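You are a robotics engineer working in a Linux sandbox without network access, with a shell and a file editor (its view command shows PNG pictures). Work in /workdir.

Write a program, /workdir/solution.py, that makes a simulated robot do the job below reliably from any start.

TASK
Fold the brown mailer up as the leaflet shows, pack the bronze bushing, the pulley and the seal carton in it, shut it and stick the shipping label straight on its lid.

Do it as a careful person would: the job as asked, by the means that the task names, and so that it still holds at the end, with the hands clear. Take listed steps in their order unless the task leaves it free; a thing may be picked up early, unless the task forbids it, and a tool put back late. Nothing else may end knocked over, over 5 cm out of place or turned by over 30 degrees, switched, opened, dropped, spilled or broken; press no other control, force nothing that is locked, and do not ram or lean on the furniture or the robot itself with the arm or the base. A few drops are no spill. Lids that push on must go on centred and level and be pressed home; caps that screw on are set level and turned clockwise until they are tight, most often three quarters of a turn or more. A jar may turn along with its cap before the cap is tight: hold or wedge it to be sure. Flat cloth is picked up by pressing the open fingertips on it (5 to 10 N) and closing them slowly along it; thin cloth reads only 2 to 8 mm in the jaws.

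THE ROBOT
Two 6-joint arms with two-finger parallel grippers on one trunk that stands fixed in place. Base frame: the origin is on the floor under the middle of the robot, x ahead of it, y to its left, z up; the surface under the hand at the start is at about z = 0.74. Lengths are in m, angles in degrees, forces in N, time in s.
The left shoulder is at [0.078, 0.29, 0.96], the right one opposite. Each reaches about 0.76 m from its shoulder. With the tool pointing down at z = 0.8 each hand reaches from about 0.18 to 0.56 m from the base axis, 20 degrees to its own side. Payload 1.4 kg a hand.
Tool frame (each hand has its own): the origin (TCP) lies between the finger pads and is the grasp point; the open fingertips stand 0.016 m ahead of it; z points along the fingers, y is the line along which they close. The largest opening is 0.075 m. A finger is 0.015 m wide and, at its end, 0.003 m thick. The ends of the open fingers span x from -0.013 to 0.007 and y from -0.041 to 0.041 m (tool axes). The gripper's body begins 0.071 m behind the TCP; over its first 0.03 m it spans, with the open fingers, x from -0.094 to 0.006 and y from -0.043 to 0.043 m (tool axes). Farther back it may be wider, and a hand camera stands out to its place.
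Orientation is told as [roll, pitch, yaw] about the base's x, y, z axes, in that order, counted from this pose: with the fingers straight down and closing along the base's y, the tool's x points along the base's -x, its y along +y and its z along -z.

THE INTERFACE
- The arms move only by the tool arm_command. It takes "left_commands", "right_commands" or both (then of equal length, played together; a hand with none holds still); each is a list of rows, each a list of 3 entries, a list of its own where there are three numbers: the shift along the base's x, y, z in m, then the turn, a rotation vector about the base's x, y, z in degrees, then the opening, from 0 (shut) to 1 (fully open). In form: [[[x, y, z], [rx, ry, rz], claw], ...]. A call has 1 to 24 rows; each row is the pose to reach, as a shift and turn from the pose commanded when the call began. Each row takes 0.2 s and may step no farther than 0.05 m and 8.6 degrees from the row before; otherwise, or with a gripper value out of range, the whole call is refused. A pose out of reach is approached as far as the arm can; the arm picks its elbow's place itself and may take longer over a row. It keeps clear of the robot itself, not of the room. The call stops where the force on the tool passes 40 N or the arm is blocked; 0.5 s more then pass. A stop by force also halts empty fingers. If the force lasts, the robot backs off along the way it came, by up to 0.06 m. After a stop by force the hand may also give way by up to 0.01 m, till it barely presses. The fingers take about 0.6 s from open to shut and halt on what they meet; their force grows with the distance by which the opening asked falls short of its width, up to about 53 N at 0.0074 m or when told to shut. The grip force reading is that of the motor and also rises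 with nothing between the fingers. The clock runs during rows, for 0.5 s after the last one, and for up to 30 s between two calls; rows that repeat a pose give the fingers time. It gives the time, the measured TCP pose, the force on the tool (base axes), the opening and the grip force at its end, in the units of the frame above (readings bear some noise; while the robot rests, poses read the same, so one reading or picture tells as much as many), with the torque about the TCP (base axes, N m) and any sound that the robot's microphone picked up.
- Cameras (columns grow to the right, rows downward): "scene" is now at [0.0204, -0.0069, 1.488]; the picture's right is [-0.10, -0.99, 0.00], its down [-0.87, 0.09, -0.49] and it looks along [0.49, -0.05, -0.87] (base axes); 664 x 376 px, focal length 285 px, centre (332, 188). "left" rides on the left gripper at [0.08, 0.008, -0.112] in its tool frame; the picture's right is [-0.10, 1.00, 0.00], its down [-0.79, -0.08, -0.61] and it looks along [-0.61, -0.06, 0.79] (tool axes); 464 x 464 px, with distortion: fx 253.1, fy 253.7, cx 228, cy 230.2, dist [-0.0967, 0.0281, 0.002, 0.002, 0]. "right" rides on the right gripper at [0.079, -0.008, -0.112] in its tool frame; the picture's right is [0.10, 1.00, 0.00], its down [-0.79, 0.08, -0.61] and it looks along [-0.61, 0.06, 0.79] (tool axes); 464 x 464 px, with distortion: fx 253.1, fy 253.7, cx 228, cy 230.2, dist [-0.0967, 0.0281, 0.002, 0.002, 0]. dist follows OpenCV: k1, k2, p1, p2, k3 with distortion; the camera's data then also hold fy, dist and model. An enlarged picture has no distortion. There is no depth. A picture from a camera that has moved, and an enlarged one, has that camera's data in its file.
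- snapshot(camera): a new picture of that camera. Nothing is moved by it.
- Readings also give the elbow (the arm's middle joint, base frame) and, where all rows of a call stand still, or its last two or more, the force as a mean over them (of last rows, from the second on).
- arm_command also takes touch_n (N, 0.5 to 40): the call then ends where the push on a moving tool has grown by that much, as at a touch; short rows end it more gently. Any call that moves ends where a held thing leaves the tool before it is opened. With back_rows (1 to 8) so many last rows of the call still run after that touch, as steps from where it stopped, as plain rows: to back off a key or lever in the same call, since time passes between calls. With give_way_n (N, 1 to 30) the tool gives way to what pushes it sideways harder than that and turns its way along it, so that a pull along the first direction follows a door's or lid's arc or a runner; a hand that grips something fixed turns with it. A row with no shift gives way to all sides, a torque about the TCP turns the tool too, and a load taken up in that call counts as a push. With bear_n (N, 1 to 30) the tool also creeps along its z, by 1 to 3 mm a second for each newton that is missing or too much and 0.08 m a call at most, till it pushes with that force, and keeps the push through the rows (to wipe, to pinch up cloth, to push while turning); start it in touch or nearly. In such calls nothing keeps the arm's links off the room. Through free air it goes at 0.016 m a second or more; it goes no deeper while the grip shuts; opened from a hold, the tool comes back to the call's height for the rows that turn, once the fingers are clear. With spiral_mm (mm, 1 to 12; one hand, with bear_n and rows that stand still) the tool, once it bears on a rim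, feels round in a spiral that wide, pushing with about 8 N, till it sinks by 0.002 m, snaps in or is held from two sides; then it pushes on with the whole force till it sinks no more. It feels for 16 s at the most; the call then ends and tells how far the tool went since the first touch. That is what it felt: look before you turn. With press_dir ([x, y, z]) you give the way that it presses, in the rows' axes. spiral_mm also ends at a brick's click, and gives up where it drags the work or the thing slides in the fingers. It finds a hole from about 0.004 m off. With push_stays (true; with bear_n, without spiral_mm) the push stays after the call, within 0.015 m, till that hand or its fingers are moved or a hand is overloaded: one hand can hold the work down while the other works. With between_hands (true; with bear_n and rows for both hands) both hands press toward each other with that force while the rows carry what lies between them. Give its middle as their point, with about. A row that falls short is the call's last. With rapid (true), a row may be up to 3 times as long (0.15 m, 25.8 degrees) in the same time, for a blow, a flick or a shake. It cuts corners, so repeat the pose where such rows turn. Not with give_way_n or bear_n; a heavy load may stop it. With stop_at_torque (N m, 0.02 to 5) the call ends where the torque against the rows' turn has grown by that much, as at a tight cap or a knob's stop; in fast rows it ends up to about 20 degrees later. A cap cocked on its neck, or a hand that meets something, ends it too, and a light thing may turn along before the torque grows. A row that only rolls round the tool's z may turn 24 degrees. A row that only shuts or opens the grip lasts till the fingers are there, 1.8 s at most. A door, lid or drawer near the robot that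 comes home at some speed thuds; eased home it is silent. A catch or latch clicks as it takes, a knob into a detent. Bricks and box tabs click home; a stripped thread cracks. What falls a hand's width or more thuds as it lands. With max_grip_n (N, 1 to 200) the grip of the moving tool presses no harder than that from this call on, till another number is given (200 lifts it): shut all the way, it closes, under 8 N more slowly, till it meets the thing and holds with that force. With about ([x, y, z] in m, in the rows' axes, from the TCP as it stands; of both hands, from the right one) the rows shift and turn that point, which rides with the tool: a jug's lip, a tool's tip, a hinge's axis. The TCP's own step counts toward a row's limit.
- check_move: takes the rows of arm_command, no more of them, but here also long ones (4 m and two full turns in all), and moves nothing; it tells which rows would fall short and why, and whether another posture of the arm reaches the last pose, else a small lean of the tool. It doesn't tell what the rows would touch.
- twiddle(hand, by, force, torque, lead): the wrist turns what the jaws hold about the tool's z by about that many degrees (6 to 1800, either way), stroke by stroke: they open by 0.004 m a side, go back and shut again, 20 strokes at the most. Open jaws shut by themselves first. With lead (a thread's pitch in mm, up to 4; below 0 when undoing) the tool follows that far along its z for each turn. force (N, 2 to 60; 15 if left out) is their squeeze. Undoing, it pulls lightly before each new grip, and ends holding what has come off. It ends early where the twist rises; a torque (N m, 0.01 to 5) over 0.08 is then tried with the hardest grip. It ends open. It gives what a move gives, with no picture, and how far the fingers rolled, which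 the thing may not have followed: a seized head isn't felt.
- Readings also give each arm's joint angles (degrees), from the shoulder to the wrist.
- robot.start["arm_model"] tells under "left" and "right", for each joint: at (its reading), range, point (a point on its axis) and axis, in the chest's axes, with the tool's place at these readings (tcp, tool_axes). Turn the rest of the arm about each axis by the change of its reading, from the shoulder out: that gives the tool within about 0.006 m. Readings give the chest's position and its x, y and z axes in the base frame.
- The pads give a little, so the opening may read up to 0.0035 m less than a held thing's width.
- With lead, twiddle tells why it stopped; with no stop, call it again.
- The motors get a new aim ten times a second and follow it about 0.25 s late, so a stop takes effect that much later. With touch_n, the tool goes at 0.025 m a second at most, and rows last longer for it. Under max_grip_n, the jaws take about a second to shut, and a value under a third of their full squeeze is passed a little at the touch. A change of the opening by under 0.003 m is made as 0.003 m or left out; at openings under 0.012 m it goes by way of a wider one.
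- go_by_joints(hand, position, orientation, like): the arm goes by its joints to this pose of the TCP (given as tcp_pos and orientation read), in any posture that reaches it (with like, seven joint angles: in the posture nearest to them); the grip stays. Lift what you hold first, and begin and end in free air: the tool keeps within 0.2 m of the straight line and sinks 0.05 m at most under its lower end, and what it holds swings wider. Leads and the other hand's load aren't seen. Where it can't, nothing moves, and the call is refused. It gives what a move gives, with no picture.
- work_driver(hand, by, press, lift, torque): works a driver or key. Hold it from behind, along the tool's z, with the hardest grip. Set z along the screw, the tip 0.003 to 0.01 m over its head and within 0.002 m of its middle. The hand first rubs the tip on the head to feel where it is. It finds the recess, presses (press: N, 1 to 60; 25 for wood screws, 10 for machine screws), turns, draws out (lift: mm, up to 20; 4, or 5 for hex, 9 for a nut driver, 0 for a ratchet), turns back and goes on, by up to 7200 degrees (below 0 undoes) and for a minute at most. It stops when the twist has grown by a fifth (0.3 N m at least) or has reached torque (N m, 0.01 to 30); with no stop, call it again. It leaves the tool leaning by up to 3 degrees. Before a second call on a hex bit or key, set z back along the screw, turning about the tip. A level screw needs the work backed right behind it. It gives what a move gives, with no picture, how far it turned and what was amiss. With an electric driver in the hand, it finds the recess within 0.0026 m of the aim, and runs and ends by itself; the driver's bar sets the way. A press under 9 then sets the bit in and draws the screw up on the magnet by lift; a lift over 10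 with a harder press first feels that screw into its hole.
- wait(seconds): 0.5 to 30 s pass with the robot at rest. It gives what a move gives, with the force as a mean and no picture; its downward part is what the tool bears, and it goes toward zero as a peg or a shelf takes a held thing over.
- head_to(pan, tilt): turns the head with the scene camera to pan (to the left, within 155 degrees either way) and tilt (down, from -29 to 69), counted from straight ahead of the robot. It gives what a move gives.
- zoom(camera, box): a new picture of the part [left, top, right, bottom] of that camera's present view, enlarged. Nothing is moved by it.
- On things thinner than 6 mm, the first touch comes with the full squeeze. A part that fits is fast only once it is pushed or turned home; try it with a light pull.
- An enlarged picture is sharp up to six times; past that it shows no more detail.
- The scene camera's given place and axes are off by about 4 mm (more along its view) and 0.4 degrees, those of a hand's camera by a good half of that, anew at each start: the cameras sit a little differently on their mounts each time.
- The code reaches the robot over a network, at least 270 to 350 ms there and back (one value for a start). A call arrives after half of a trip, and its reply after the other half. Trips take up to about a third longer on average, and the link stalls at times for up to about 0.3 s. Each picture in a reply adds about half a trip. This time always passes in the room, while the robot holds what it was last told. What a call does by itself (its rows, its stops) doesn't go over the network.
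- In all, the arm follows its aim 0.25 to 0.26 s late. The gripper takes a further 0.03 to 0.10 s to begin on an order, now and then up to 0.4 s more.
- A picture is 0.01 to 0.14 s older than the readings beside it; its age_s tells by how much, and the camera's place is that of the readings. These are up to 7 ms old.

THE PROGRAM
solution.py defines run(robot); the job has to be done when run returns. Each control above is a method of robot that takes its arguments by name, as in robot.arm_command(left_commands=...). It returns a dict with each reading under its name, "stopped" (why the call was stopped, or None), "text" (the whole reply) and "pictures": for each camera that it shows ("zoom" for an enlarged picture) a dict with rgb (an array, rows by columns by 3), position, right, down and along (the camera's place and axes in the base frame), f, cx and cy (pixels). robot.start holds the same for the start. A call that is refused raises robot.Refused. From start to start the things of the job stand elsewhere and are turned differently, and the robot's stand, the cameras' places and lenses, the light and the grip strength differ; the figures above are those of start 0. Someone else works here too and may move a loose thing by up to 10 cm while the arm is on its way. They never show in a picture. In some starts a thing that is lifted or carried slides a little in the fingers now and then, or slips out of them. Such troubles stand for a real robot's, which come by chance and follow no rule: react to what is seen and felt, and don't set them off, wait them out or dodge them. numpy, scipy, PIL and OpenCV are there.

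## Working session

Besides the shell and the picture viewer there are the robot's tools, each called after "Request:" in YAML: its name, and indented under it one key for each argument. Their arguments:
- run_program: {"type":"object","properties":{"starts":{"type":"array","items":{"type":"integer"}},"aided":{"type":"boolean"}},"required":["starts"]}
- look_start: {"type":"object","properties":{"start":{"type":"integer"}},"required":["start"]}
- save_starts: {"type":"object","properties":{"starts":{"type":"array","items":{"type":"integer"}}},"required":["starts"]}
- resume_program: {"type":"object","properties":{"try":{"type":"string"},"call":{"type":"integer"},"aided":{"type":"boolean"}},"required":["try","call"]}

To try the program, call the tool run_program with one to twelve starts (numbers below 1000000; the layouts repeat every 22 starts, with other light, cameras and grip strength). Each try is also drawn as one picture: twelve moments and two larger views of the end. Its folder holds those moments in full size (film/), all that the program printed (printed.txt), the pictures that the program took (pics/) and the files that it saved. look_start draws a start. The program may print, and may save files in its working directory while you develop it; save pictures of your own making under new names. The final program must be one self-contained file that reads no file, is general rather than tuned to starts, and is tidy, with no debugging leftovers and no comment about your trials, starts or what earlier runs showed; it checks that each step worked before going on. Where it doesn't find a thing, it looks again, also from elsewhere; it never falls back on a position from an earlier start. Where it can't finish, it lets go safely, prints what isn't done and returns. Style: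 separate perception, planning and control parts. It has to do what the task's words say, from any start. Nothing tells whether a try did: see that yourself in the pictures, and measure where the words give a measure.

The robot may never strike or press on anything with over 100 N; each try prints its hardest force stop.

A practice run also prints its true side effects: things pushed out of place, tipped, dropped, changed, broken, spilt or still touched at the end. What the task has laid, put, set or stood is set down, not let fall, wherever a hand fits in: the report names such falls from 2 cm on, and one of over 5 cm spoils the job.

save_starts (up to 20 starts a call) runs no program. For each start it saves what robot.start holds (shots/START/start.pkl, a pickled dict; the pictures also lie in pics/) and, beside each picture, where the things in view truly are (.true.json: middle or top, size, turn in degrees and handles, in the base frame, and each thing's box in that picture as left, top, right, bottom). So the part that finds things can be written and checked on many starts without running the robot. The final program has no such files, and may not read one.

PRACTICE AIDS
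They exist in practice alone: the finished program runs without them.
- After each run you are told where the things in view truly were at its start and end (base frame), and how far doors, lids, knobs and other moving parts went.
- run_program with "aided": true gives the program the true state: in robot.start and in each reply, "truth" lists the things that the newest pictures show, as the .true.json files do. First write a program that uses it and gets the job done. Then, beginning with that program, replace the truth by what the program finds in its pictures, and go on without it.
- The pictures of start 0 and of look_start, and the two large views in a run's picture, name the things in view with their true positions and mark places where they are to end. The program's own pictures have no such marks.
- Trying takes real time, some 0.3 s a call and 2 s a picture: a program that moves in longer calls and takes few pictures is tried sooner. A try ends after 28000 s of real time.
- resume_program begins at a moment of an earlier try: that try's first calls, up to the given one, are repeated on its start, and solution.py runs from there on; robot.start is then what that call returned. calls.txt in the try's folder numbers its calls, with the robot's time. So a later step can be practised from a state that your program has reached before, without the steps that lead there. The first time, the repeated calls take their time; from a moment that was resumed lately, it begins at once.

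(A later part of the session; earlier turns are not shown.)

```bash
cd /workdir && wc -l src/*.py
```

```text
   251 src/10_base.py
   171 src/20_arm.py
   195 src/30_belief.py
   199 src/35_edges.py
   171 src/37_shape.py
   118 src/40_things.py
   289 src/50_rig.py
   148 src/55_eyes.py
   226 src/60_plans.py
   236 src/62_strokes.py
   573 src/64_folds.py
   131 src/66_hands.py
   651 src/70_steps.py
  3359 total
```

```bash
cd /workdir && cat src/70_steps.py
```

```text
# ======================================================================================
# The job, step by step
# ======================================================================================


class Job:
    def __init__(self, robot):
        self.belief = Belief()
        self.rig = Rig(robot, self.belief)
        self.eyes = Eyes(self.rig, self.belief)
        self.planner = Planner(self.rig.arms, self.belief)
        self.hands = Hands(self.rig, self.planner)
        self.doubted = {}  # sightings of things that a hand's camera did not bear out
        self.pinch_tilts = {}  # for each flap, how the jaws are tilted as they press beside it
        self.label_grip = None  # how the right hand holds the label, while it does
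        self.label_pressed = False

    def steps(self):
        return [
            ("finding the mailer, the parts and the label", self.get_bearings),
            ("making room for the work", self.make_room),
            ("folding the front and back walls", self.fold_walls),
            ("folding the ears", self.fold_ears),
            ("rolling the side walls", self.roll_sides),
            ("folding the tuck flap and the wings", self.fold_lid_flaps),
            ("packing the parts", self.pack),
            ("shutting the lid", self.shut),
            ("sticking the label on", self.label),
        ]

    @property
    def mailer(self):
        return self.belief.mailer()

    def achieve(self, goal, done, action, *arguments, tries=5):
        """Repeat an action, with a look at the mailer after it, till its goal is met."""
        for _ in range(tries):
            if done():
                return
            try:
                action(*arguments)
                self.hands.retire()
            except Failure as trouble:
                print(f"Trouble with {goal}: {trouble}")
                self.hands.recover()
            self.planner.target = None
            self.eyes.look()
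        if not done():
            raise Failure(f"{goal} did not come right")

    def fold(self, crease, least, action, *arguments):
        self.achieve(f"the {crease}", lambda: self.mailer.angles[crease] > least, action, *arguments)

    def confirm(self, planned):
        """Make sure, with a hand about to touch it, that the mailer lies where the plan has it."""
        self.eyes.glance()
        if not Stand.of(planned).holds(self.mailer, 0.008, 4):
            raise Failure("the mailer has been moved")

    def confirm_thing(self, hand, name):
        """Make sure, with the camera of the hand that is about to take it, that a thing lies where it was seen.

        A doubt is settled if the head's camera has found the thing at the same place again since.
        """
        seen, doubted = self.belief.things[name], self.doubted.get(name)
        near = self.eyes.sight_from(hand, name, seen.place, 0.03)
        if doubted is not None and np.linalg.norm(doubted.place - seen.place) < 0.006:
            return near or seen
        if near is None or np.linalg.norm(near.place - seen.place) > 0.016 or name == CARTON and abs(sin(near.yaw - seen.yaw)) > 0.25:
            self.doubted[name] = seen
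            raise Failure(f"the {name} may have been moved")
        return near

    # ---------------------------------------------------------------------- finding things

    def get_bearings(self):
        self.rig.swing({hand: [rest_aim(hand)] for hand in HANDS})
        self.eyes.find_flat_blank()
        for hand in HANDS:
            self.calibrate(hand)
        self.belief.fix_calibration()
        for name in (LABEL, *PARTS):
            self.eyes.find(name)
        self.eyes.look()

    def calibrate(self, hand):
        rig, colours = self.rig, []
        rig.swing({hand: [ready_aim(hand)]})
        for aim in calibration_aims(rig.arms[hand], rig.arms[other(hand)], self.mailer, self.belief.table, 9):
            try:
                rig.swing({hand: [aim]}, hold=3)
            except Stopped:
                rig.swing({hand: [ready_aim(hand)]}, hold=2)
                rig.resync(hand)
                continue
            colours += filter(None, [self.eyes.calibrate_with(hand)])
            if len(colours) == 6:
                break
        rig.swing({hand: [ready_aim(hand), rest_aim(hand)]})
        if len(colours) < 3:
            raise Failure(f"the {hand} hand's camera does not find the mailer")
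        self.belief.colours[hand] = Colours(*np.median(colours, axis=0))

    # ---------------------------------------------------------------------- moving the mailer

    def make_room(self):
        goal = stand_for_tuck(self.belief)
        zone = work_zone(self.belief, drag_route(self.belief, goal))
        for name in sorted(PARTS, key=lambda name: -room_from(zone, self.belief.things[name].place)):
            self.achieve(f"setting the {name} aside", lambda: self.is_aside(name, zone), self.set_aside, name, zone)

    def drag_to(self, goal, shift=0.012, degrees=4):
        def arrived():
            return goal.holds(self.mailer, shift, degrees)

        self.achieve("dragging the blank", arrived, self.drag_along, goal, arrived, tries=8)

    def drag_along(self, goal, arrived):
        for _ in range(4):
            self.drag(*plan_leg(self.planner, goal))
            if arrived():
                return

    def drag(self, goal, aims):
        """Press two fingertips on the flat blank and lead it toward a stand."""
        rig, planned, down = self.rig, self.mailer, -DRAG_FORCE * UP
        for hand in HANDS:
            if rig.arms[hand].pose()[0][2] < TABLE_Z + 0.15:
                self.hands.travel(hand, ready_aim(hand))
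        for hand, aim in aims.items():
            self.hands.travel(hand, raised(aim, DRAG_HOVER))
        self.confirm(planned)
        rig.move_together({hand: [raised(aim, 8 * MM)] for hand, aim in aims.items()}, hold=1)
        rig.move_together({hand: [aim, Aim(push=down)] for hand, aim in aims.items()}, step=5 * MM, hold=1)
        for _ in range(2):
            paths = {hand: drag_path(aim, Stand.of(self.mailer), goal) for hand, aim in aims.items()}
            self.belief.expect_place(0.01, 3, goal[:2], goal.yaw)
            rig.move_together(paths, step=30 * MM, spin=8, hold=1)
            aims = {hand: path[-1] for hand, path in paths.items()}
            self.eyes.glance()
            if goal.holds(self.mailer, 0.008, 3) or not goal.holds(self.mailer, 0.025, 8):
                break
        tips = {hand: arm.pose()[0] for hand, arm in rig.arms.items()}
        rig.move_together({hand: [Aim(tip, push=down), Aim(), Aim(tip + 0.01 * UP)] for hand, tip in tips.items()})
        for hand, arm in rig.arms.items():
            self.hands.withdraw(hand, clear_of(arm.aim()).tip - arm.aim().tip)

    def shift_to(self, stand, within=0.012):
        self.achieve("shifting the mailer", lambda: stand.holds(self.mailer, within, 4), self.shift, stand)

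    def shift(self, stand):
        """Take the mailer by its front wall and slide it to a stand."""
        planned = self.mailer
        hand, aims = plan_shift(self.planner, planned, stand)
        self.hands.travel(hand, drawn_back(aims[0], 0.05))
        self.confirm(planned)
        self.rig.approach(hand, aims[0])
        self.hands.grip(hand, 15)
        self.belief.expect_place(0.01, 3, stand[:2], stand.yaw)
        if "front wall" in self.belief.springy:
            self.belief.expect({"front wall": 88})
        self.rig.move(hand, *[raised(aim, 4 * MM)._replace(width=0.0) for aim in aims], Aim(aims[-1].tip), hold=2)
        self.hands.release(hand)

    # ---------------------------------------------------------------------- folding

    def held_stroke(self, hand, touches, spots, force, shapes=(), sequel=lambda last: []):
        """Hold the bottom down with the other hand at one of some spots. Returns the aims of a stroke."""
        planner, planned, holder = self.planner, self.mailer, other(hand)
        aims = sum(planner.stroke(hand, touches(planned), planner.idle(holder)), [])
        aim = planner.hold(holder, [planned.at(*spot, 2.8) for spot in spots], force,
                           [planned] + [planned.folded(folds) for folds in shapes], planner.swept(hand, aims + sequel(aims[-1])))
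        self.hands.hover(holder, aim)
        self.confirm(planned)
        self.hands.hold_down(holder, aim, force)
        self.eyes.glance()
        return planner.stroke(hand, touches(self.mailer))

    def bend_up(self, crease):
        """Give a flat flap enough of a bend for a finger to get under it."""
        rig, planned, down = self.rig, self.mailer, -PINCH_FORCE * UP
        hand, pinch = plan_pinch(self.planner, planned, crease)
        self.hands.travel(hand, pinch.hovering())
        self.confirm(planned)
        pinch = pinch._replace(hinge=pinch.hinge + self.mailer.origin - planned.origin)
        wide = min(pinch.length + 0.014, JAW_SPAN)
        inward, level = -pinch.outward * (wide - pinch.length) / 2, self.pinch_tilts.get(crease, -3)
        rig.move(hand, pinch.aim(level, wide, inward + 6 * MM * UP), hold=2)
        rig.settle(hand)
        rig.move(hand, pinch.aim(level, wide, inward), Aim(push=down), step=3 * MM, hold=1)
        before = rig.arms[hand].pose()[0]
        self.belief.expect({crease: 0.42 * (pinch.tilt - 6)})
        width = self.hands.grip(hand, 12, 0.02, down)
        inward = inward + pinch.outward * (wide - width) / 2
        if width < pinch.length - 0.012:
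            inner_slid = (rig.arms[hand].pose()[0] - before) @ pinch.outward > 0
            self.pinch_tilts[crease] = level + (5 if inner_slid else -3)
            raise Failure("a finger has slid over the flap")
        lift = [pinch.aim(tilt, width, inward, down)._replace(width=None) for tilt in np.linspace(level + 3, pinch.tilt, 6)]
        rig.move(hand, *lift, spin=8, hold=1, may_slip=1)
        tip, axes = rig.arms[hand].pose()
        parting = pinch.aim(pinch.tilt, wide).tip - pinch.aim(pinch.tilt, rig.arms[hand].width).tip
        rig.move(hand, Aim(tip + parting, axes, wide, down), step=3 * MM, hold=1, may_slip=2, max_grip_n=200)
        self.hands.gripping.discard(hand)
        rig.move(hand, *self.hands.ease(hand), pinch.leaving())

    def fold_walls(self):
        self.fold("tuck flap", 12, self.bend_up_at, stand_for_tuck(self.belief), 0.025, "tuck flap")
        self.fold("front wall", 10, self.bend_up_at, stand_for_walls(self.belief), 0.015, "front wall")
        self.fold("back wall", 74, self.raise_back_wall)
        self.fold("front wall", 74, self.raise_front_wall)

    def bend_up_at(self, stand, within, crease):
        self.drag_to(stand, within, within / (3 * MM))
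        self.bend_up(crease)

    def raise_back_wall(self):
        if self.mailer.angles["back wall"] < 25:
            self.drag_to(stand_for_walls(self.belief), 0.02, 5)
        spots = [(x, -24) for x in (-20, 0, 20)]
        phases = self.held_stroke("left", back_wall_touches, spots, 20, [{"back wall": 160, "lid": -58}])
        rest = {"back wall": 92, "lid": -23, "tuck flap": 20, "left back ear": -38, "right back ear": -40}
        self.raise_wall("left", "back wall", phases, rest, self.mailer.way(-0.07, 0, 0.01))

    def raise_front_wall(self):
        spots = itertools.product((-122, -108), (20, 28))
        shapes = [{"front wall": angle} for angle in (75, 100, 130)] + [{"front wall": 158, "left front ear": -75, "right front ear": -75}]
        phases = self.held_stroke("right", front_wall_touches, spots, 22, shapes)
        self.raise_wall("right", "front wall", phases, {"front wall": 96, "left front ear": -42, "right front ear": -42})

    def raise_wall(self, hand, wall, phases, rest, away=None):
        """Swing a wall up and press it far past upright, against its ears, till the crease has set."""
        rig, mailer = self.rig, self.mailer
        entry, lift, swing, crease = phases
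        self.hands.enter(hand, entry)
        self.belief.expect(rest)
        if lift:
            rig.move(hand, lift[0], step=8 * MM, hold=2)
            rig.move(hand, *lift[1:], step=9 * MM)
        offset = self.hands.follow(hand, swing)
        for aim, force in zip(crease, (12, 18, 20)):
            toward = unit(aim.push)
            offset = offset - toward * (offset @ toward)
            rig.move(hand, aim._replace(tip=aim.tip + offset, push=force * toward), step=8 * MM, hold=2)
        for force in (24, 28, 32):
            rig.wait(2)
            if fold_reached(mailer, wall, rig.arms[hand].pose()[0]) > 158:
                break
            rig.move(hand, Aim(push=force * toward), hold=1)
        rig.wait(6)
        self.hands.retrace(hand, swing + crease, away)
        self.hands.let_go(other(hand))

    def fold_ears(self):
        for side, end in itertools.product(HANDS, ("back", "front")):
            self.fold(f"{side} {end} ear", 80, self.fold_ear, side, end)

    def fold_ear(self, side, end):
        ear, wall = f"{side} {end} ear", end + " wall"
        self.shift_to(stand_for_sides(self.belief), 0.02)
        self.achieve(f"easing the {wall}", lambda: self.mailer.angles[wall] < 85, self.nudge, side, end, 55, 48, 77)
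        entry, fold = self.held_stroke(side, lambda mailer: ear_touches(mailer, side, end), far_spots(side), 15)
        self.hands.enter(side, entry)
        self.belief.expect({ear: 5, wall: None})
        self.hands.follow(side, fold, stride=3, limit=0.0, blocked=0.024)
        self.belief.expect({ear: 95, wall: 76})
        self.rig.wait(1)
        self.hands.retrace(side, fold[-7:])
        self.hands.let_go(other(side))

    def nudge(self, hand, end, x, height, goal):
        shapes = [{end + " wall": angle} for angle in (goal, (goal + self.mailer.angles[end + " wall"]) / 2)]
        entry, push = self.held_stroke(hand, lambda mailer: nudge_touches(mailer, end, SIGN[hand] * x, height, goal), far_spots(hand), 12, shapes)
        self.hands.enter(hand, entry)
        self.belief.expect({end + " wall": goal})
        self.rig.move(hand, *push, step=5 * MM, hold=2)
        self.hands.press_to(hand, push[-1], unit(push[-1].push))
        self.hands.retrace(hand, entry[-1:] + push[:1])
        self.hands.let_go(other(hand))

    def set_wall_upright(self, end):
        if self.mailer.angles[end + " wall"] > 90:
            self.nudge("right", end, 55, 48, 86)
        else:
            self.nudge("right", end, *((75, 35, 95) if end == "back" else (35, 45, 91)))

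    def roll_sides(self):
        for side in ("right", "left"):
            self.achieve(f"the {side} side wall", lambda: self.is_rolled(side), self.roll, side)
        self.belief.hold_fast({"front wall": 90, "back wall": 90})

    def is_rolled(self, side):
        return side + " outer wall" not in self.belief.springy and self.mailer.angles[side + " outer wall"] > 80

    def roll(self, side):
        """Stand a side up, roll its end over the ears and push it down inside till its tabs click."""
        rig, hands, angles = self.rig, self.hands, self.mailer.angles
< truncated lines 300-343 >
...r(side, [drawn_back(first, 0.05), first])
        self.rig.move(side, *standing, step=6 * MM, hold=1, may_slip=3)
        _, _, down, out = roll_jaws(self.mailer, side, above)
        return down[1:], out

    def latch(self, hand, clicked):
        """Squeeze the foot of a doubled side wall, then take it higher up and push it down, till it clicks."""
        rig, hands, arm = self.rig, self.hands, self.rig.arms[hand]

        def sink(forces):
            for force in forces:
                if not clicked() and arm.pose()[0][2] > TABLE_Z + 0.011:
                    rig.move(hand, Aim(np.r_[arm.aim().tip[:2], arm.pose()[0][2] - 4 * MM], push=-force * UP), step=4 * MM, hold=1, may_slip=3)

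        sink((6, 10))
        hands.grip(hand, 25)
        for force in (11, 15, 18):
            hands.relax(hand)
            if clicked():
                return
            hands.open(hand, 0.02)
            rig.move(hand, Aim(np.r_[arm.pose()[0][:2], TABLE_Z + 0.026]), step=6 * MM, hold=1, may_slip=3)
            hands.grip(hand, force)
            sink((force + 3, force + 8, min(force + 13, 27)))
        hands.relax(hand)

    def hold_front_wall(self, hand, others):
        planned = self.mailer
        aim = plan_wall_hold(self.planner, planned, hand, others)
        self.hands.hover(hand, aim)
        self.confirm(planned)
        self.hands.holder = hand
        self.rig.approach(hand, aim._replace(push=NO_PUSH))
        self.hands.grip(hand, 30)
        self.rig.move(hand, Aim(push=aim.push), hold=1)
        self.eyes.glance()

    def fold_lid_flaps(self):
        self.fold("tuck flap", 60, self.twist, "left", plan_tuck, {"tuck flap": 71, "lid": -30})
        for side in HANDS:
            self.fold(side + " lid wing", 82, self.fold_wing, side)

    def twist(self, hand, plan, rest):
        """Take a flap of the lid in the jaws and bend it over while the other hand holds the box."""
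        self.shift_to(stand_for_lid(self.belief), 0.02)
        rig, planner, holder = self.rig, self.planner, other(hand)
        self.hold_front_wall(holder, planner.swept(hand, plan(planner, self.mailer, hand, holder_room(planner, self.mailer, holder))))
        coming, first, *bend, last = plan(planner, self.mailer, hand, None)
        self.hands.enter(hand, [coming._replace(width=0.04), first._replace(width=0.04)])
        self.belief.expect(rest)
        self.hands.grip(hand, 25)
        bend = [aim._replace(width=None) for aim in bend]
        rig.move(hand, *bend, spin=7, hold=5)
        rig.move(hand, *bend[-2:-4:-1], last._replace(width=None), spin=7, hold=1)
        self.hands.release(hand, 0.03)
        self.hands.release(holder)

    def fold_wing(self, side):
        planner, holder, wing = self.planner, other(side), side + " lid wing"
        self.fold(wing, 28, self.twist, side, plan_wing, {wing: 41, "lid": None})
        self.shift_to(stand_for_lid(self.belief), 0.02)
        phases = planner.stroke(side, wing_touches(self.mailer, side), holder_room(planner, self.mailer, holder))
        self.hold_front_wall(holder, planner.swept(side, sum(phases, [])))
        entry, fold = planner.stroke(side, wing_touches(self.mailer, side))
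        self.hands.enter(side, entry)
        self.belief.expect({wing: 93, "lid": -35, "tuck flap": None})
        self.hands.follow(side, fold, stride=2, limit=0.008)
        self.hands.retrace(side, fold[-9:])
        self.hands.release(holder)

    # ---------------------------------------------------------------------- the parts

    def is_aside(self, name, zone):
        """Whether a part is out of the way and can be taken with a nearly upright hand."""
        place = self.belief.things[name].place
        return room_from(zone, place) > 0.045 and np.hypot(*(place - CHAINS["left"].base)[:2]) < 0.55

    def set_aside(self, name, zone):
        self.eyes.find(name)
        self.carry(name, parking_places(self.belief, zone, name)[:3], 0.03, 0.035)
        self.hands.retire()
        self.eyes.find(name)

    def pack(self):
        for name in PARTS:
            self.achieve(f"packing the {name}", lambda: is_inside(self.mailer, self.belief.things[name]), self.pack_part, name)
        for name in PARTS:
            self.eyes.find(name)
            self.achieve(f"getting the {name} off the wall", lambda: not self.way_from_flaps(name).any(), self.slide_part, name)

    def way_from_flaps(self, name):
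        return way_from_flaps(self.mailer, name, self.belief.things[name])

    def pack_part(self, name):
        if not is_inside(self.mailer, self.eyes.find(name)):
            self.shift_to(stand_for_lid(self.belief), 0.025)
            self.carry(name, slots_for(self.belief, name), 0.004, 0.1)
            self.hands.retire()
            self.eyes.find(name)

    def slide_part(self, name):
        self.planner.target, way = name, self.way_from_flaps(name)
        hand = "right" if way[0] < 0 else "left"
        entry, draw = self.planner.stroke(hand, sliding_touches(self.mailer, self.belief.things[name], way))
        self.hands.enter(hand, entry)
        self.rig.move(hand, *draw, step=3 * MM, hold=2)
        self.hands.press_to(hand, draw[-1], unit(self.mailer.way(*way)))
        self.hands.let_go(hand)
        self.hands.retire()
        self.eyes.find(name)

    def carry(self, name, places, opening, height):
        """Take a part with the left hand and set it down at one of some places, coming down from a height."""
        rig, hands, arm = self.rig, self.hands, self.rig.arms["left"]
        self.planner.target, planned, sighting = name, self.mailer, self.belief.things[name]
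        take, put, width = plan_carry(self.planner, name, places, opening)
        hands.travel("left", drawn_back(take, 0.08)._replace(width=JAW_SPAN), hold=3)
        near = self.confirm_thing("left", name)
        steepness = np.interp(-take.axes[2, 2], [cos(36), cos(12)], [0, 0.8])  # a low view tells little of the distance
        take = take._replace(tip=take.tip + steepness * (near.place - sighting.place), width=JAW_SPAN)
        self.grasp(name, take, width)
        try:
            rig.move("left", Aim(take.tip + 0.01 * UP), Aim(take.tip + 0.035 * UP), step=10 * MM, hold=1)
            if abs(arm.width - width) > 5 * MM:
                raise Failure(f"the {name} is not square in the grip")
            hands.travel("left", above(put, height))
            if height > 0.05:
                self.confirm(planned)
            self.set_down(put, height, width)
        except Failure:
            if "left" in hands.gripping and arm.width > width - 0.01:
                hands.back_out("left")
                hands.travel("left", above(take, 0.035))
                self.set_down(take, 0.035, width)
            raise
        self.belief.things[name] = sighting._replace(place=min(places, key=lambda place: np.linalg.norm(place - put.tip)))

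    def grasp(self, name, take, width):
        """Feel for the table with the open fingers on both sides of a part, and shut them at the height that suits it."""
        rig, arm, height = self.rig, self.rig.arms["left"], GRIP_HEIGHTS[name]
        low = raised(take, -height)
        rig.approach("left", raised(low, 9 * MM))
        rig.move("left", raised(low, -2 * MM)._replace(push=-2 * UP), step=4 * MM, hold=2)
        table = arm.pose()[0][2]
        if table > low.tip[2] + 9 * MM:
            raise Failure(f"a finger has come down on the {name}")
        if height:
            self.hands.follow("left", [Aim(np.r_[take.tip[:2], table + height])] * 2, limit=0.006)
        for force in (10,) if name == CARTON else (9, 200):
            if abs(self.hands.grip("left", force, push=NO_PUSH if height else -2 * UP) - width) > 6 * MM:
                raise Failure(f"the {name} is not square in the grip")

    def set_down(self, aim, height, width):
        rig = self.rig
        rig.approach("left", above(aim, 0.6 * height))
        if rig.arms["left"].width < width - 0.01:
            raise Failure("the part has slipped out")
        rig.move("left", Aim(aim.tip + 0.01 * UP), hold=1)
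        rig.move("left", Aim(aim.tip), step=4 * MM, hold=1, may_slip=1)
        self.hands.open("left", rig.arms["left"].width + (0.009 if height > 0.05 else 0.025))
        rig.move("left", above(aim, max(height, 0.05)))

    # ---------------------------------------------------------------------- the lid and the label

    def shut(self):
        self.fold_lid_flaps()
        self.achieve("the lid", self.is_shut, self.shut_lid, tries=6)

    def is_shut(self):
        return self.mailer.angles["lid"] > 86

    def shut_lid(self):
        if self.mailer.angles["lid"] > 58:
            self.press_lid()
        else:
            self.swing_lid_down()

    def swing_lid_down(self):
        """Swing the lid down with one hand while the other keeps the box from sliding.

        An open lid pulls the box forward; one that has been bent over before lets it be pushed back.
        """
        rig, hands, planned = self.rig, self.hands, self.mailer
        hand, (coming, *aims) = plan_shut(self.planner, planned)
        backer, end = other(hand), "front" if planned.angles["lid"] < 20 else "back"
        count = DRAWING_STAGES if end == "front" else len(aims)
        entry, = self.planner.stroke(backer, backing_touches(planned, backer, end), self.planner.swept(hand, aims[:count]))
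        hands.travel(backer, entry[0])
        hands.travel(hand, coming)
        self.confirm(planned)
        hands.holder = backer
        rig.move(backer, *entry[1:-1])
        rig.approach(backer, entry[-1])
        rig.approach(hand, drawn_back(aims[0], 0.012)._replace(push=NO_PUSH))
        self.belief.expect({"lid": 78, "tuck flap": 100})
        offset = hands.follow(hand, aims[:count], limit=0.015, step=8 * MM, blocked=0.03)
        hands.retrace(backer, entry)
        hands.travel(backer, rest_aim(backer))
        hands.follow(hand, aims[count:], limit=0.015, step=8 * MM, offset=offset)
        rig.wait(1)
        hands.let_go(hand)

    def press_lid(self, hand="left"):
        planned = self.mailer
        entry, push = self.planner.stroke(hand, press_touches(planned))
        self.hands.travel(hand, entry[0])
        self.confirm(planned)
        self.rig.approach(hand, entry[-1])
        self.hands.follow(hand, push, limit=0.006, step=5 * MM)
        self.rig.wait(2)
        self.belief.expect({"lid": 88})
        self.hands.let_go(hand)

    def label(self):
        self.achieve("turning the box for the label", self.suits_label, self.swivel)
        self.achieve("taking the label", lambda: self.label_grip is not None, self.take_label)
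        self.achieve("laying the label", lambda: self.label_grip is None, self.lay_label)
        self.achieve("pressing the label on", lambda: self.label_pressed, self.dab_label)
        self.achieve("the lid", self.is_shut, self.shut_lid)
        goal = label_place(self.mailer)
        label = self.eyes.spot(LABEL, goal.place)
        if label.quality < 0.5 or abs(sin(label.yaw - goal.yaw)) > sin(6) or np.linalg.norm(label.place - goal.place) > 0.015:
            raise Failure("the label is not straight on the lid")

    def suits_label(self):
        """Whether the wrist can both take the label as the feeder offers it and lay it on the box as that stands."""
        return plan_label(self.planner, self.mailer)[0] < plan_label(self.planner, swivelled(self.mailer, 25))[0] + 8

    def swivel(self):
        planned, goal = self.mailer, swivelled(self.mailer, 25)
        entry, push = self.planner.stroke("right", swivel_touches(planned, 25))
        self.hands.travel("right", entry[0])
        self.confirm(planned)
        self.belief.expect_place(0.015, 8, goal.origin[:2], goal.yaw)
        self.rig.move("right", *entry[1:])
        self.rig.move("right", *push, step=8 * MM, hold=2)
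        self.hands.withdraw("right", goal.way(0, -0.015, 0.06))

    def take_label(self):
        """Grip a corner that stands out of the feeder and peel the label off its liner from the side."""
        rig, hands = self.rig, self.hands
        label = self.eyes.find(LABEL)
        cost, (before, take, shut, rolled, *lifts), grip = plan_label(self.planner, self.mailer)
        require_room("right", cost)
        self.planner.target = LABEL
        hands.travel("right", raised(before, 0.03), hold=3)
        self.confirm_thing("right", LABEL)
        rig.move("right", before, hold=2)
        rig.approach("right", take)
        rig.move("right", shut._replace(width=0.012), hold=1)
        hands.grip("right", 40)
        rig.move("right", rolled, spin=3, hold=2)
        hands.follow("right", lifts, step=6 * MM, blocked=0.012)
        hands.keeping = "right"
        try:
            hands.retire()
        except Failure:
            hands.recover()
        if self.eyes.spot(LABEL, label.place, 0.03).quality > 0.6:
            hands.keeping = None
            raise Failure("the label has stayed in its feeder")
        self.label_grip = grip

    def lay_label(self):
        """Lay the label down from its far edge, hold it there and slip the fingers off."""
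        rig, hands = self.rig, self.hands
        hands.travel("right", raised(laying(self.mailer, *self.label_grip)[0], 0.05))
        self.eyes.glance()
        mailer = self.mailer
        aims = laying(mailer, *self.label_grip)
        leaving = slipping_off(mailer, aims[-1])
        press = self.planner.hold("left", [mailer.at(LABEL_X + x, 22, LID_TOP) for x in (-20, -10, 0)], 6, [mailer],
                                  self.planner.swept("right", aims[-1:] + leaving))
        rig.approach("right", raised(aims[0], 8 * MM))
        hands.keeping = self.label_grip = None
        for aim in aims:
            rig.move("right", aim, step=4 * MM, hold=2, may_slip=1)
        hands.hover("left", press)
        hands.hold_down("left", press, 6)
        rig.move("right", Aim(aims[-1].tip + 4 * MM * UP), may_slip=1)
        hands.open("right", 0.012)
        rig.move("right", *leaving, step=6 * MM, hold=1)
        hands.let_go("left")
        hands.travel("left", rest_aim("left"))

    def dab_label(self):
        planned = self.mailer
        aims = dabs(self.planner, planned)
        self.hands.hover("left", aims[0])
        self.confirm(planned)
        for aim in aims:
            self.rig.move("left", raised(aim, 0.012))
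            self.rig.move("left", aim, Aim(push=-5 * UP), Aim(push=-5 * UP), Aim(push=-5 * UP), Aim(), raised(aim, 0.012), step=6 * MM)
        self.label_pressed = True
        self.hands.let_go("left")


def run(robot):
    job = Job(robot)
    steps = job.steps()
    for number, (_, step) in enumerate(steps):
        try:
            step()
        except Failure as trouble:
            job.hands.keeping = None
            job.hands.recover()
            print(f"Stopped: {trouble}. Not done: {', '.join(name for name, _ in steps[number:])}.")
            return
    print("The mailer is folded, packed, shut and labelled.")
```

```bash
cd /workdir && sed -n 296,346p src/70_steps.py; cat src/66_hands.py
```

```text
    def roll(self, side):
        """Stand a side up, roll its end over the ears and push it down inside till its tabs click."""
        rig, hands, angles = self.rig, self.hands, self.mailer.angles
        self.shift_to(stand_for_sides(self.belief), 0.02)
        if angles[side + " outer wall"] > 35 and angles[side + " wall top"] + angles[side + " inner wall"] > 75:
            down, out = self.hook_again(side)
        else:
            down, out = self.hook(side)
        clicks = rig.clicks
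        try:
            self.belief.expect({**rolled_side(side), **side_chain(side, 62, 57, 50)})
            hands.follow(side, down, stride=2, limit=0.0, step=5 * MM, blocked=0.022)
            self.latch(side, lambda: rig.clicks > clicks)
        finally:
            if rig.clicks > clicks:
                self.belief.hold_fast(rolled_side(side))
        hands.open(side, 0.03)
        rig.move(side, *out, may_slip=3)
        hands.let_go(other(side))

    def hook(self, side):
        """Lift a side and press its end level over the ears. Returns the aims that take it down, and those out."""
        rig, hands = self.rig, self.hands
        if not self.is_rolled(other(side)):
            for end in ("back", "front"):
                self.achieve(f"righting the {end} wall", lambda: 83 < self.mailer.angles[end + " wall"] < 97, self.set_wall_upright, end)
        if self.mailer.angles[side + " outer wall"] < 8:
            self.fold(side + " inner wall", 9, self.bend_up, side + " inner wall")
            self.shift_to(stand_for_sides(self.belief), 0.02)
        entry, lift = self.held_stroke(side, lambda mailer: roll_touches(self.planner, mailer, side), far_spots(side), 16,
                                       sequel=lambda last: sum(roll_jaws(self.mailer, side, last), []))
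        over, level, down, out = roll_jaws(self.mailer, side, lift[-1])
        hands.enter(side, entry)
        self.belief.expect(side_chain(side, 45, 10, 20))
        rig.move(side, lift[0], step=8 * MM, hold=1)
        hands.follow(side, lift[1:], stride=3, limit=0.0, step=12 * MM)
        if self.rig.arms[side].pose()[0][2] < TABLE_Z + 0.06:
            raise Failure("the finger did not get under the side")
        rig.move(side, *over, hold=1, may_slip=3)
        hands.follow(side, level, step=4 * MM)
        return down, out

    def hook_again(self, side):
        _, (above,) = self.held_stroke(side, lambda mailer: astride_touches(self.planner, mailer, side), far_spots(side), 16,
                                       sequel=lambda last: sum(roll_jaws(self.mailer, side, last), []))
        first, *standing = rehook(self.mailer, side, above.axes)
        self.hands.enter(side, [drawn_back(first, 0.05), first])
        self.rig.move(side, *standing, step=6 * MM, hold=1, may_slip=3)
        _, _, down, out = roll_jaws(self.mailer, side, above)
        return down[1:], out


# ======================================================================================
# Control: what the hands do
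# ======================================================================================


class Hands:
    def __init__(self, rig, planner):
        self.rig, self.planner, self.arms = rig, planner, rig.arms
        self.gripping = set()
        self.holder = None  # the hand that holds the work still
        self.keeping = None  # a hand that must not let go, come what may

    def travel(self, hand, aim, hold=0):
        self.rig.swing({hand: self.planner.route(hand, aim, hand in self.gripping)}, hold)

    def retire(self):
        """Take both hands out of the picture, the one that held the work last."""
        for hand in sorted(HANDS, key=lambda hand: hand == self.holder):
            if np.linalg.norm(self.arms[hand].aim().tip - rest_aim(hand).tip) > 0.03:
                self.travel(hand, rest_aim(hand))
            if self.arms[hand].adrift:
                self.rig.resync(hand)
        self.holder = None

    def enter(self, hand, aims):
        """Travel to the first aim and go on through the others to the last, which is next to the card."""
        self.travel(hand, aims[0])
        if len(aims) > 2:
            self.rig.move(hand, *aims[1:-1])
        self.rig.approach(hand, aims[-1])

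    def follow(self, hand, aims, stride=1, limit=0.02, step=10 * MM, blocked=np.inf, offset=NO_PUSH):
        """Go through aims, taking out after every few what the soft arm has lagged. Returns the last correction."""
        for start in range(0, len(aims), stride):
            part = aims[start:start + stride]
            self.rig.move(hand, *[aim._replace(tip=aim.tip + offset) for aim in part], step=step, hold=1, may_slip=3)
            lag = part[-1].tip - self.arms[hand].pose()[0]
            if np.linalg.norm(lag) > blocked:
                raise Failure(f"the {hand} hand is held up")
            offset = offset + 0.7 * lag
            offset = offset * min(1, limit / max(np.linalg.norm(offset), 1e-9))
        return offset

    def press_to(self, hand, aim, way):
        """Push on along a way till the fingertips have got as far as an aim."""
        beyond = 0.0
        for _ in range(4):
            lag = (aim.tip - self.arms[hand].pose()[0]) @ way
            if lag < 1.5 * MM or beyond > 0.02:
                return
            beyond += lag
            self.rig.move(hand, aim._replace(tip=aim.tip + beyond * way), step=4 * MM, hold=2)

    def retrace(self, hand, aims, away=None):
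        """Go back through aims without pushing, then away, by default along the tool."""
        aims = [aim._replace(push=NO_PUSH) for aim in aims[::-1]]
        self.rig.move(hand, *aims, step=12 * MM, hold=1)
        self.withdraw(hand, -0.06 * aims[-1].axes[:, 2] if away is None else away)

    def withdraw(self, hand, way, *first):
        """After some first aims, go as much of a way as the arm's reach allows."""
        aim = self.arms[hand].aim()
        shares = [share for share in (1, 0.8, 0.6, 0.4, 0.2) if self.arms[hand].joints_for(aim.tip + share * way, aim.axes) is not None]
        self.rig.move(hand, *first, Aim(aim.tip + max(shares, default=0) * way))

    def hover(self, hand, aim):
        self.travel(hand, clear_of(aim))

    def hold_down(self, hand, aim, force):
        self.holder = hand
        self.rig.move(hand, raised(aim, 7 * MM), hold=1)
        self.rig.move(hand, aim, Aim(push=-force * UP), step=4 * MM, hold=1)

    def relax(self, hand):
        """Stop pushing, and stay where the fingertips have got to."""
        self.rig.move(hand, Aim(self.arms[hand].pose()[0]), hold=2, may_slip=3)

    def ease(self, hand):
        """Take the sideways strain out of a hand that presses on something, so that it drags nothing as it leaves."""
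        arm = self.arms[hand]
        aim = arm.aim()
        tip, axes = arm.pose()
        return [Aim(tip, axes, None, aim.push), Aim(tip, axes, None, aim.push), Aim(), Aim(tip + 8 * MM * UP)]

    def let_go(self, hand):
        aim = self.arms[hand].aim()
        self.withdraw(hand, clear_of(aim).tip - aim.tip, *self.ease(hand))

    def grip(self, hand, force, width=0.0, push=NO_PUSH):
        """Shut the fingers with a force. Returns their opening."""
        self.gripping.add(hand)
        self.rig.move(hand, Aim(width=width, push=push), hold=8, max_grip_n=force)
        return self.arms[hand].width

    def open(self, hand, width, push=NO_PUSH):
        self.rig.move(hand, Aim(width=width, push=push), hold=2, may_slip=1, max_grip_n=200)
        self.gripping.discard(hand)

    def release(self, hand, width=0.04):
        """Stop pushing, open the fingers and draw them back."""
        self.relax(hand)
        self.open(hand, width)
        self.withdraw(hand, -0.06 * self.arms[hand].aim().axes[:, 2])

    def back_out(self, hand):
        """Get a hand clear of the work from wherever it has come to be."""
        aim = Aim(*self.arms[hand].pose())
        if aim.tip[2] < TABLE_Z + 0.2:
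            for goal in (raised(drawn_back(aim, 0.06), 0.015), raised(aim, 0.05)):
                with contextlib.suppress(Failure):
                    self.rig.move(hand, aim, goal, hold=1)
                    return

    def recover(self):
        """Let go and bring both arms to rest after a move has gone wrong."""
        order = sorted(HANDS, key=lambda hand: hand == self.holder)
        for hand in order:
            if hand in self.gripping and hand != self.keeping:
                with contextlib.suppress(Failure):
                    self.open(hand, min(self.arms[hand].width + 0.015, JAW_SPAN))
            self.back_out(hand)
        for hand in order:
            for _ in range(3):
                try:
                    self.travel(hand, rest_aim(hand), hold=2)
                    self.rig.resync(hand)
                    break
                except Failure:
                    self.back_out(hand)
```

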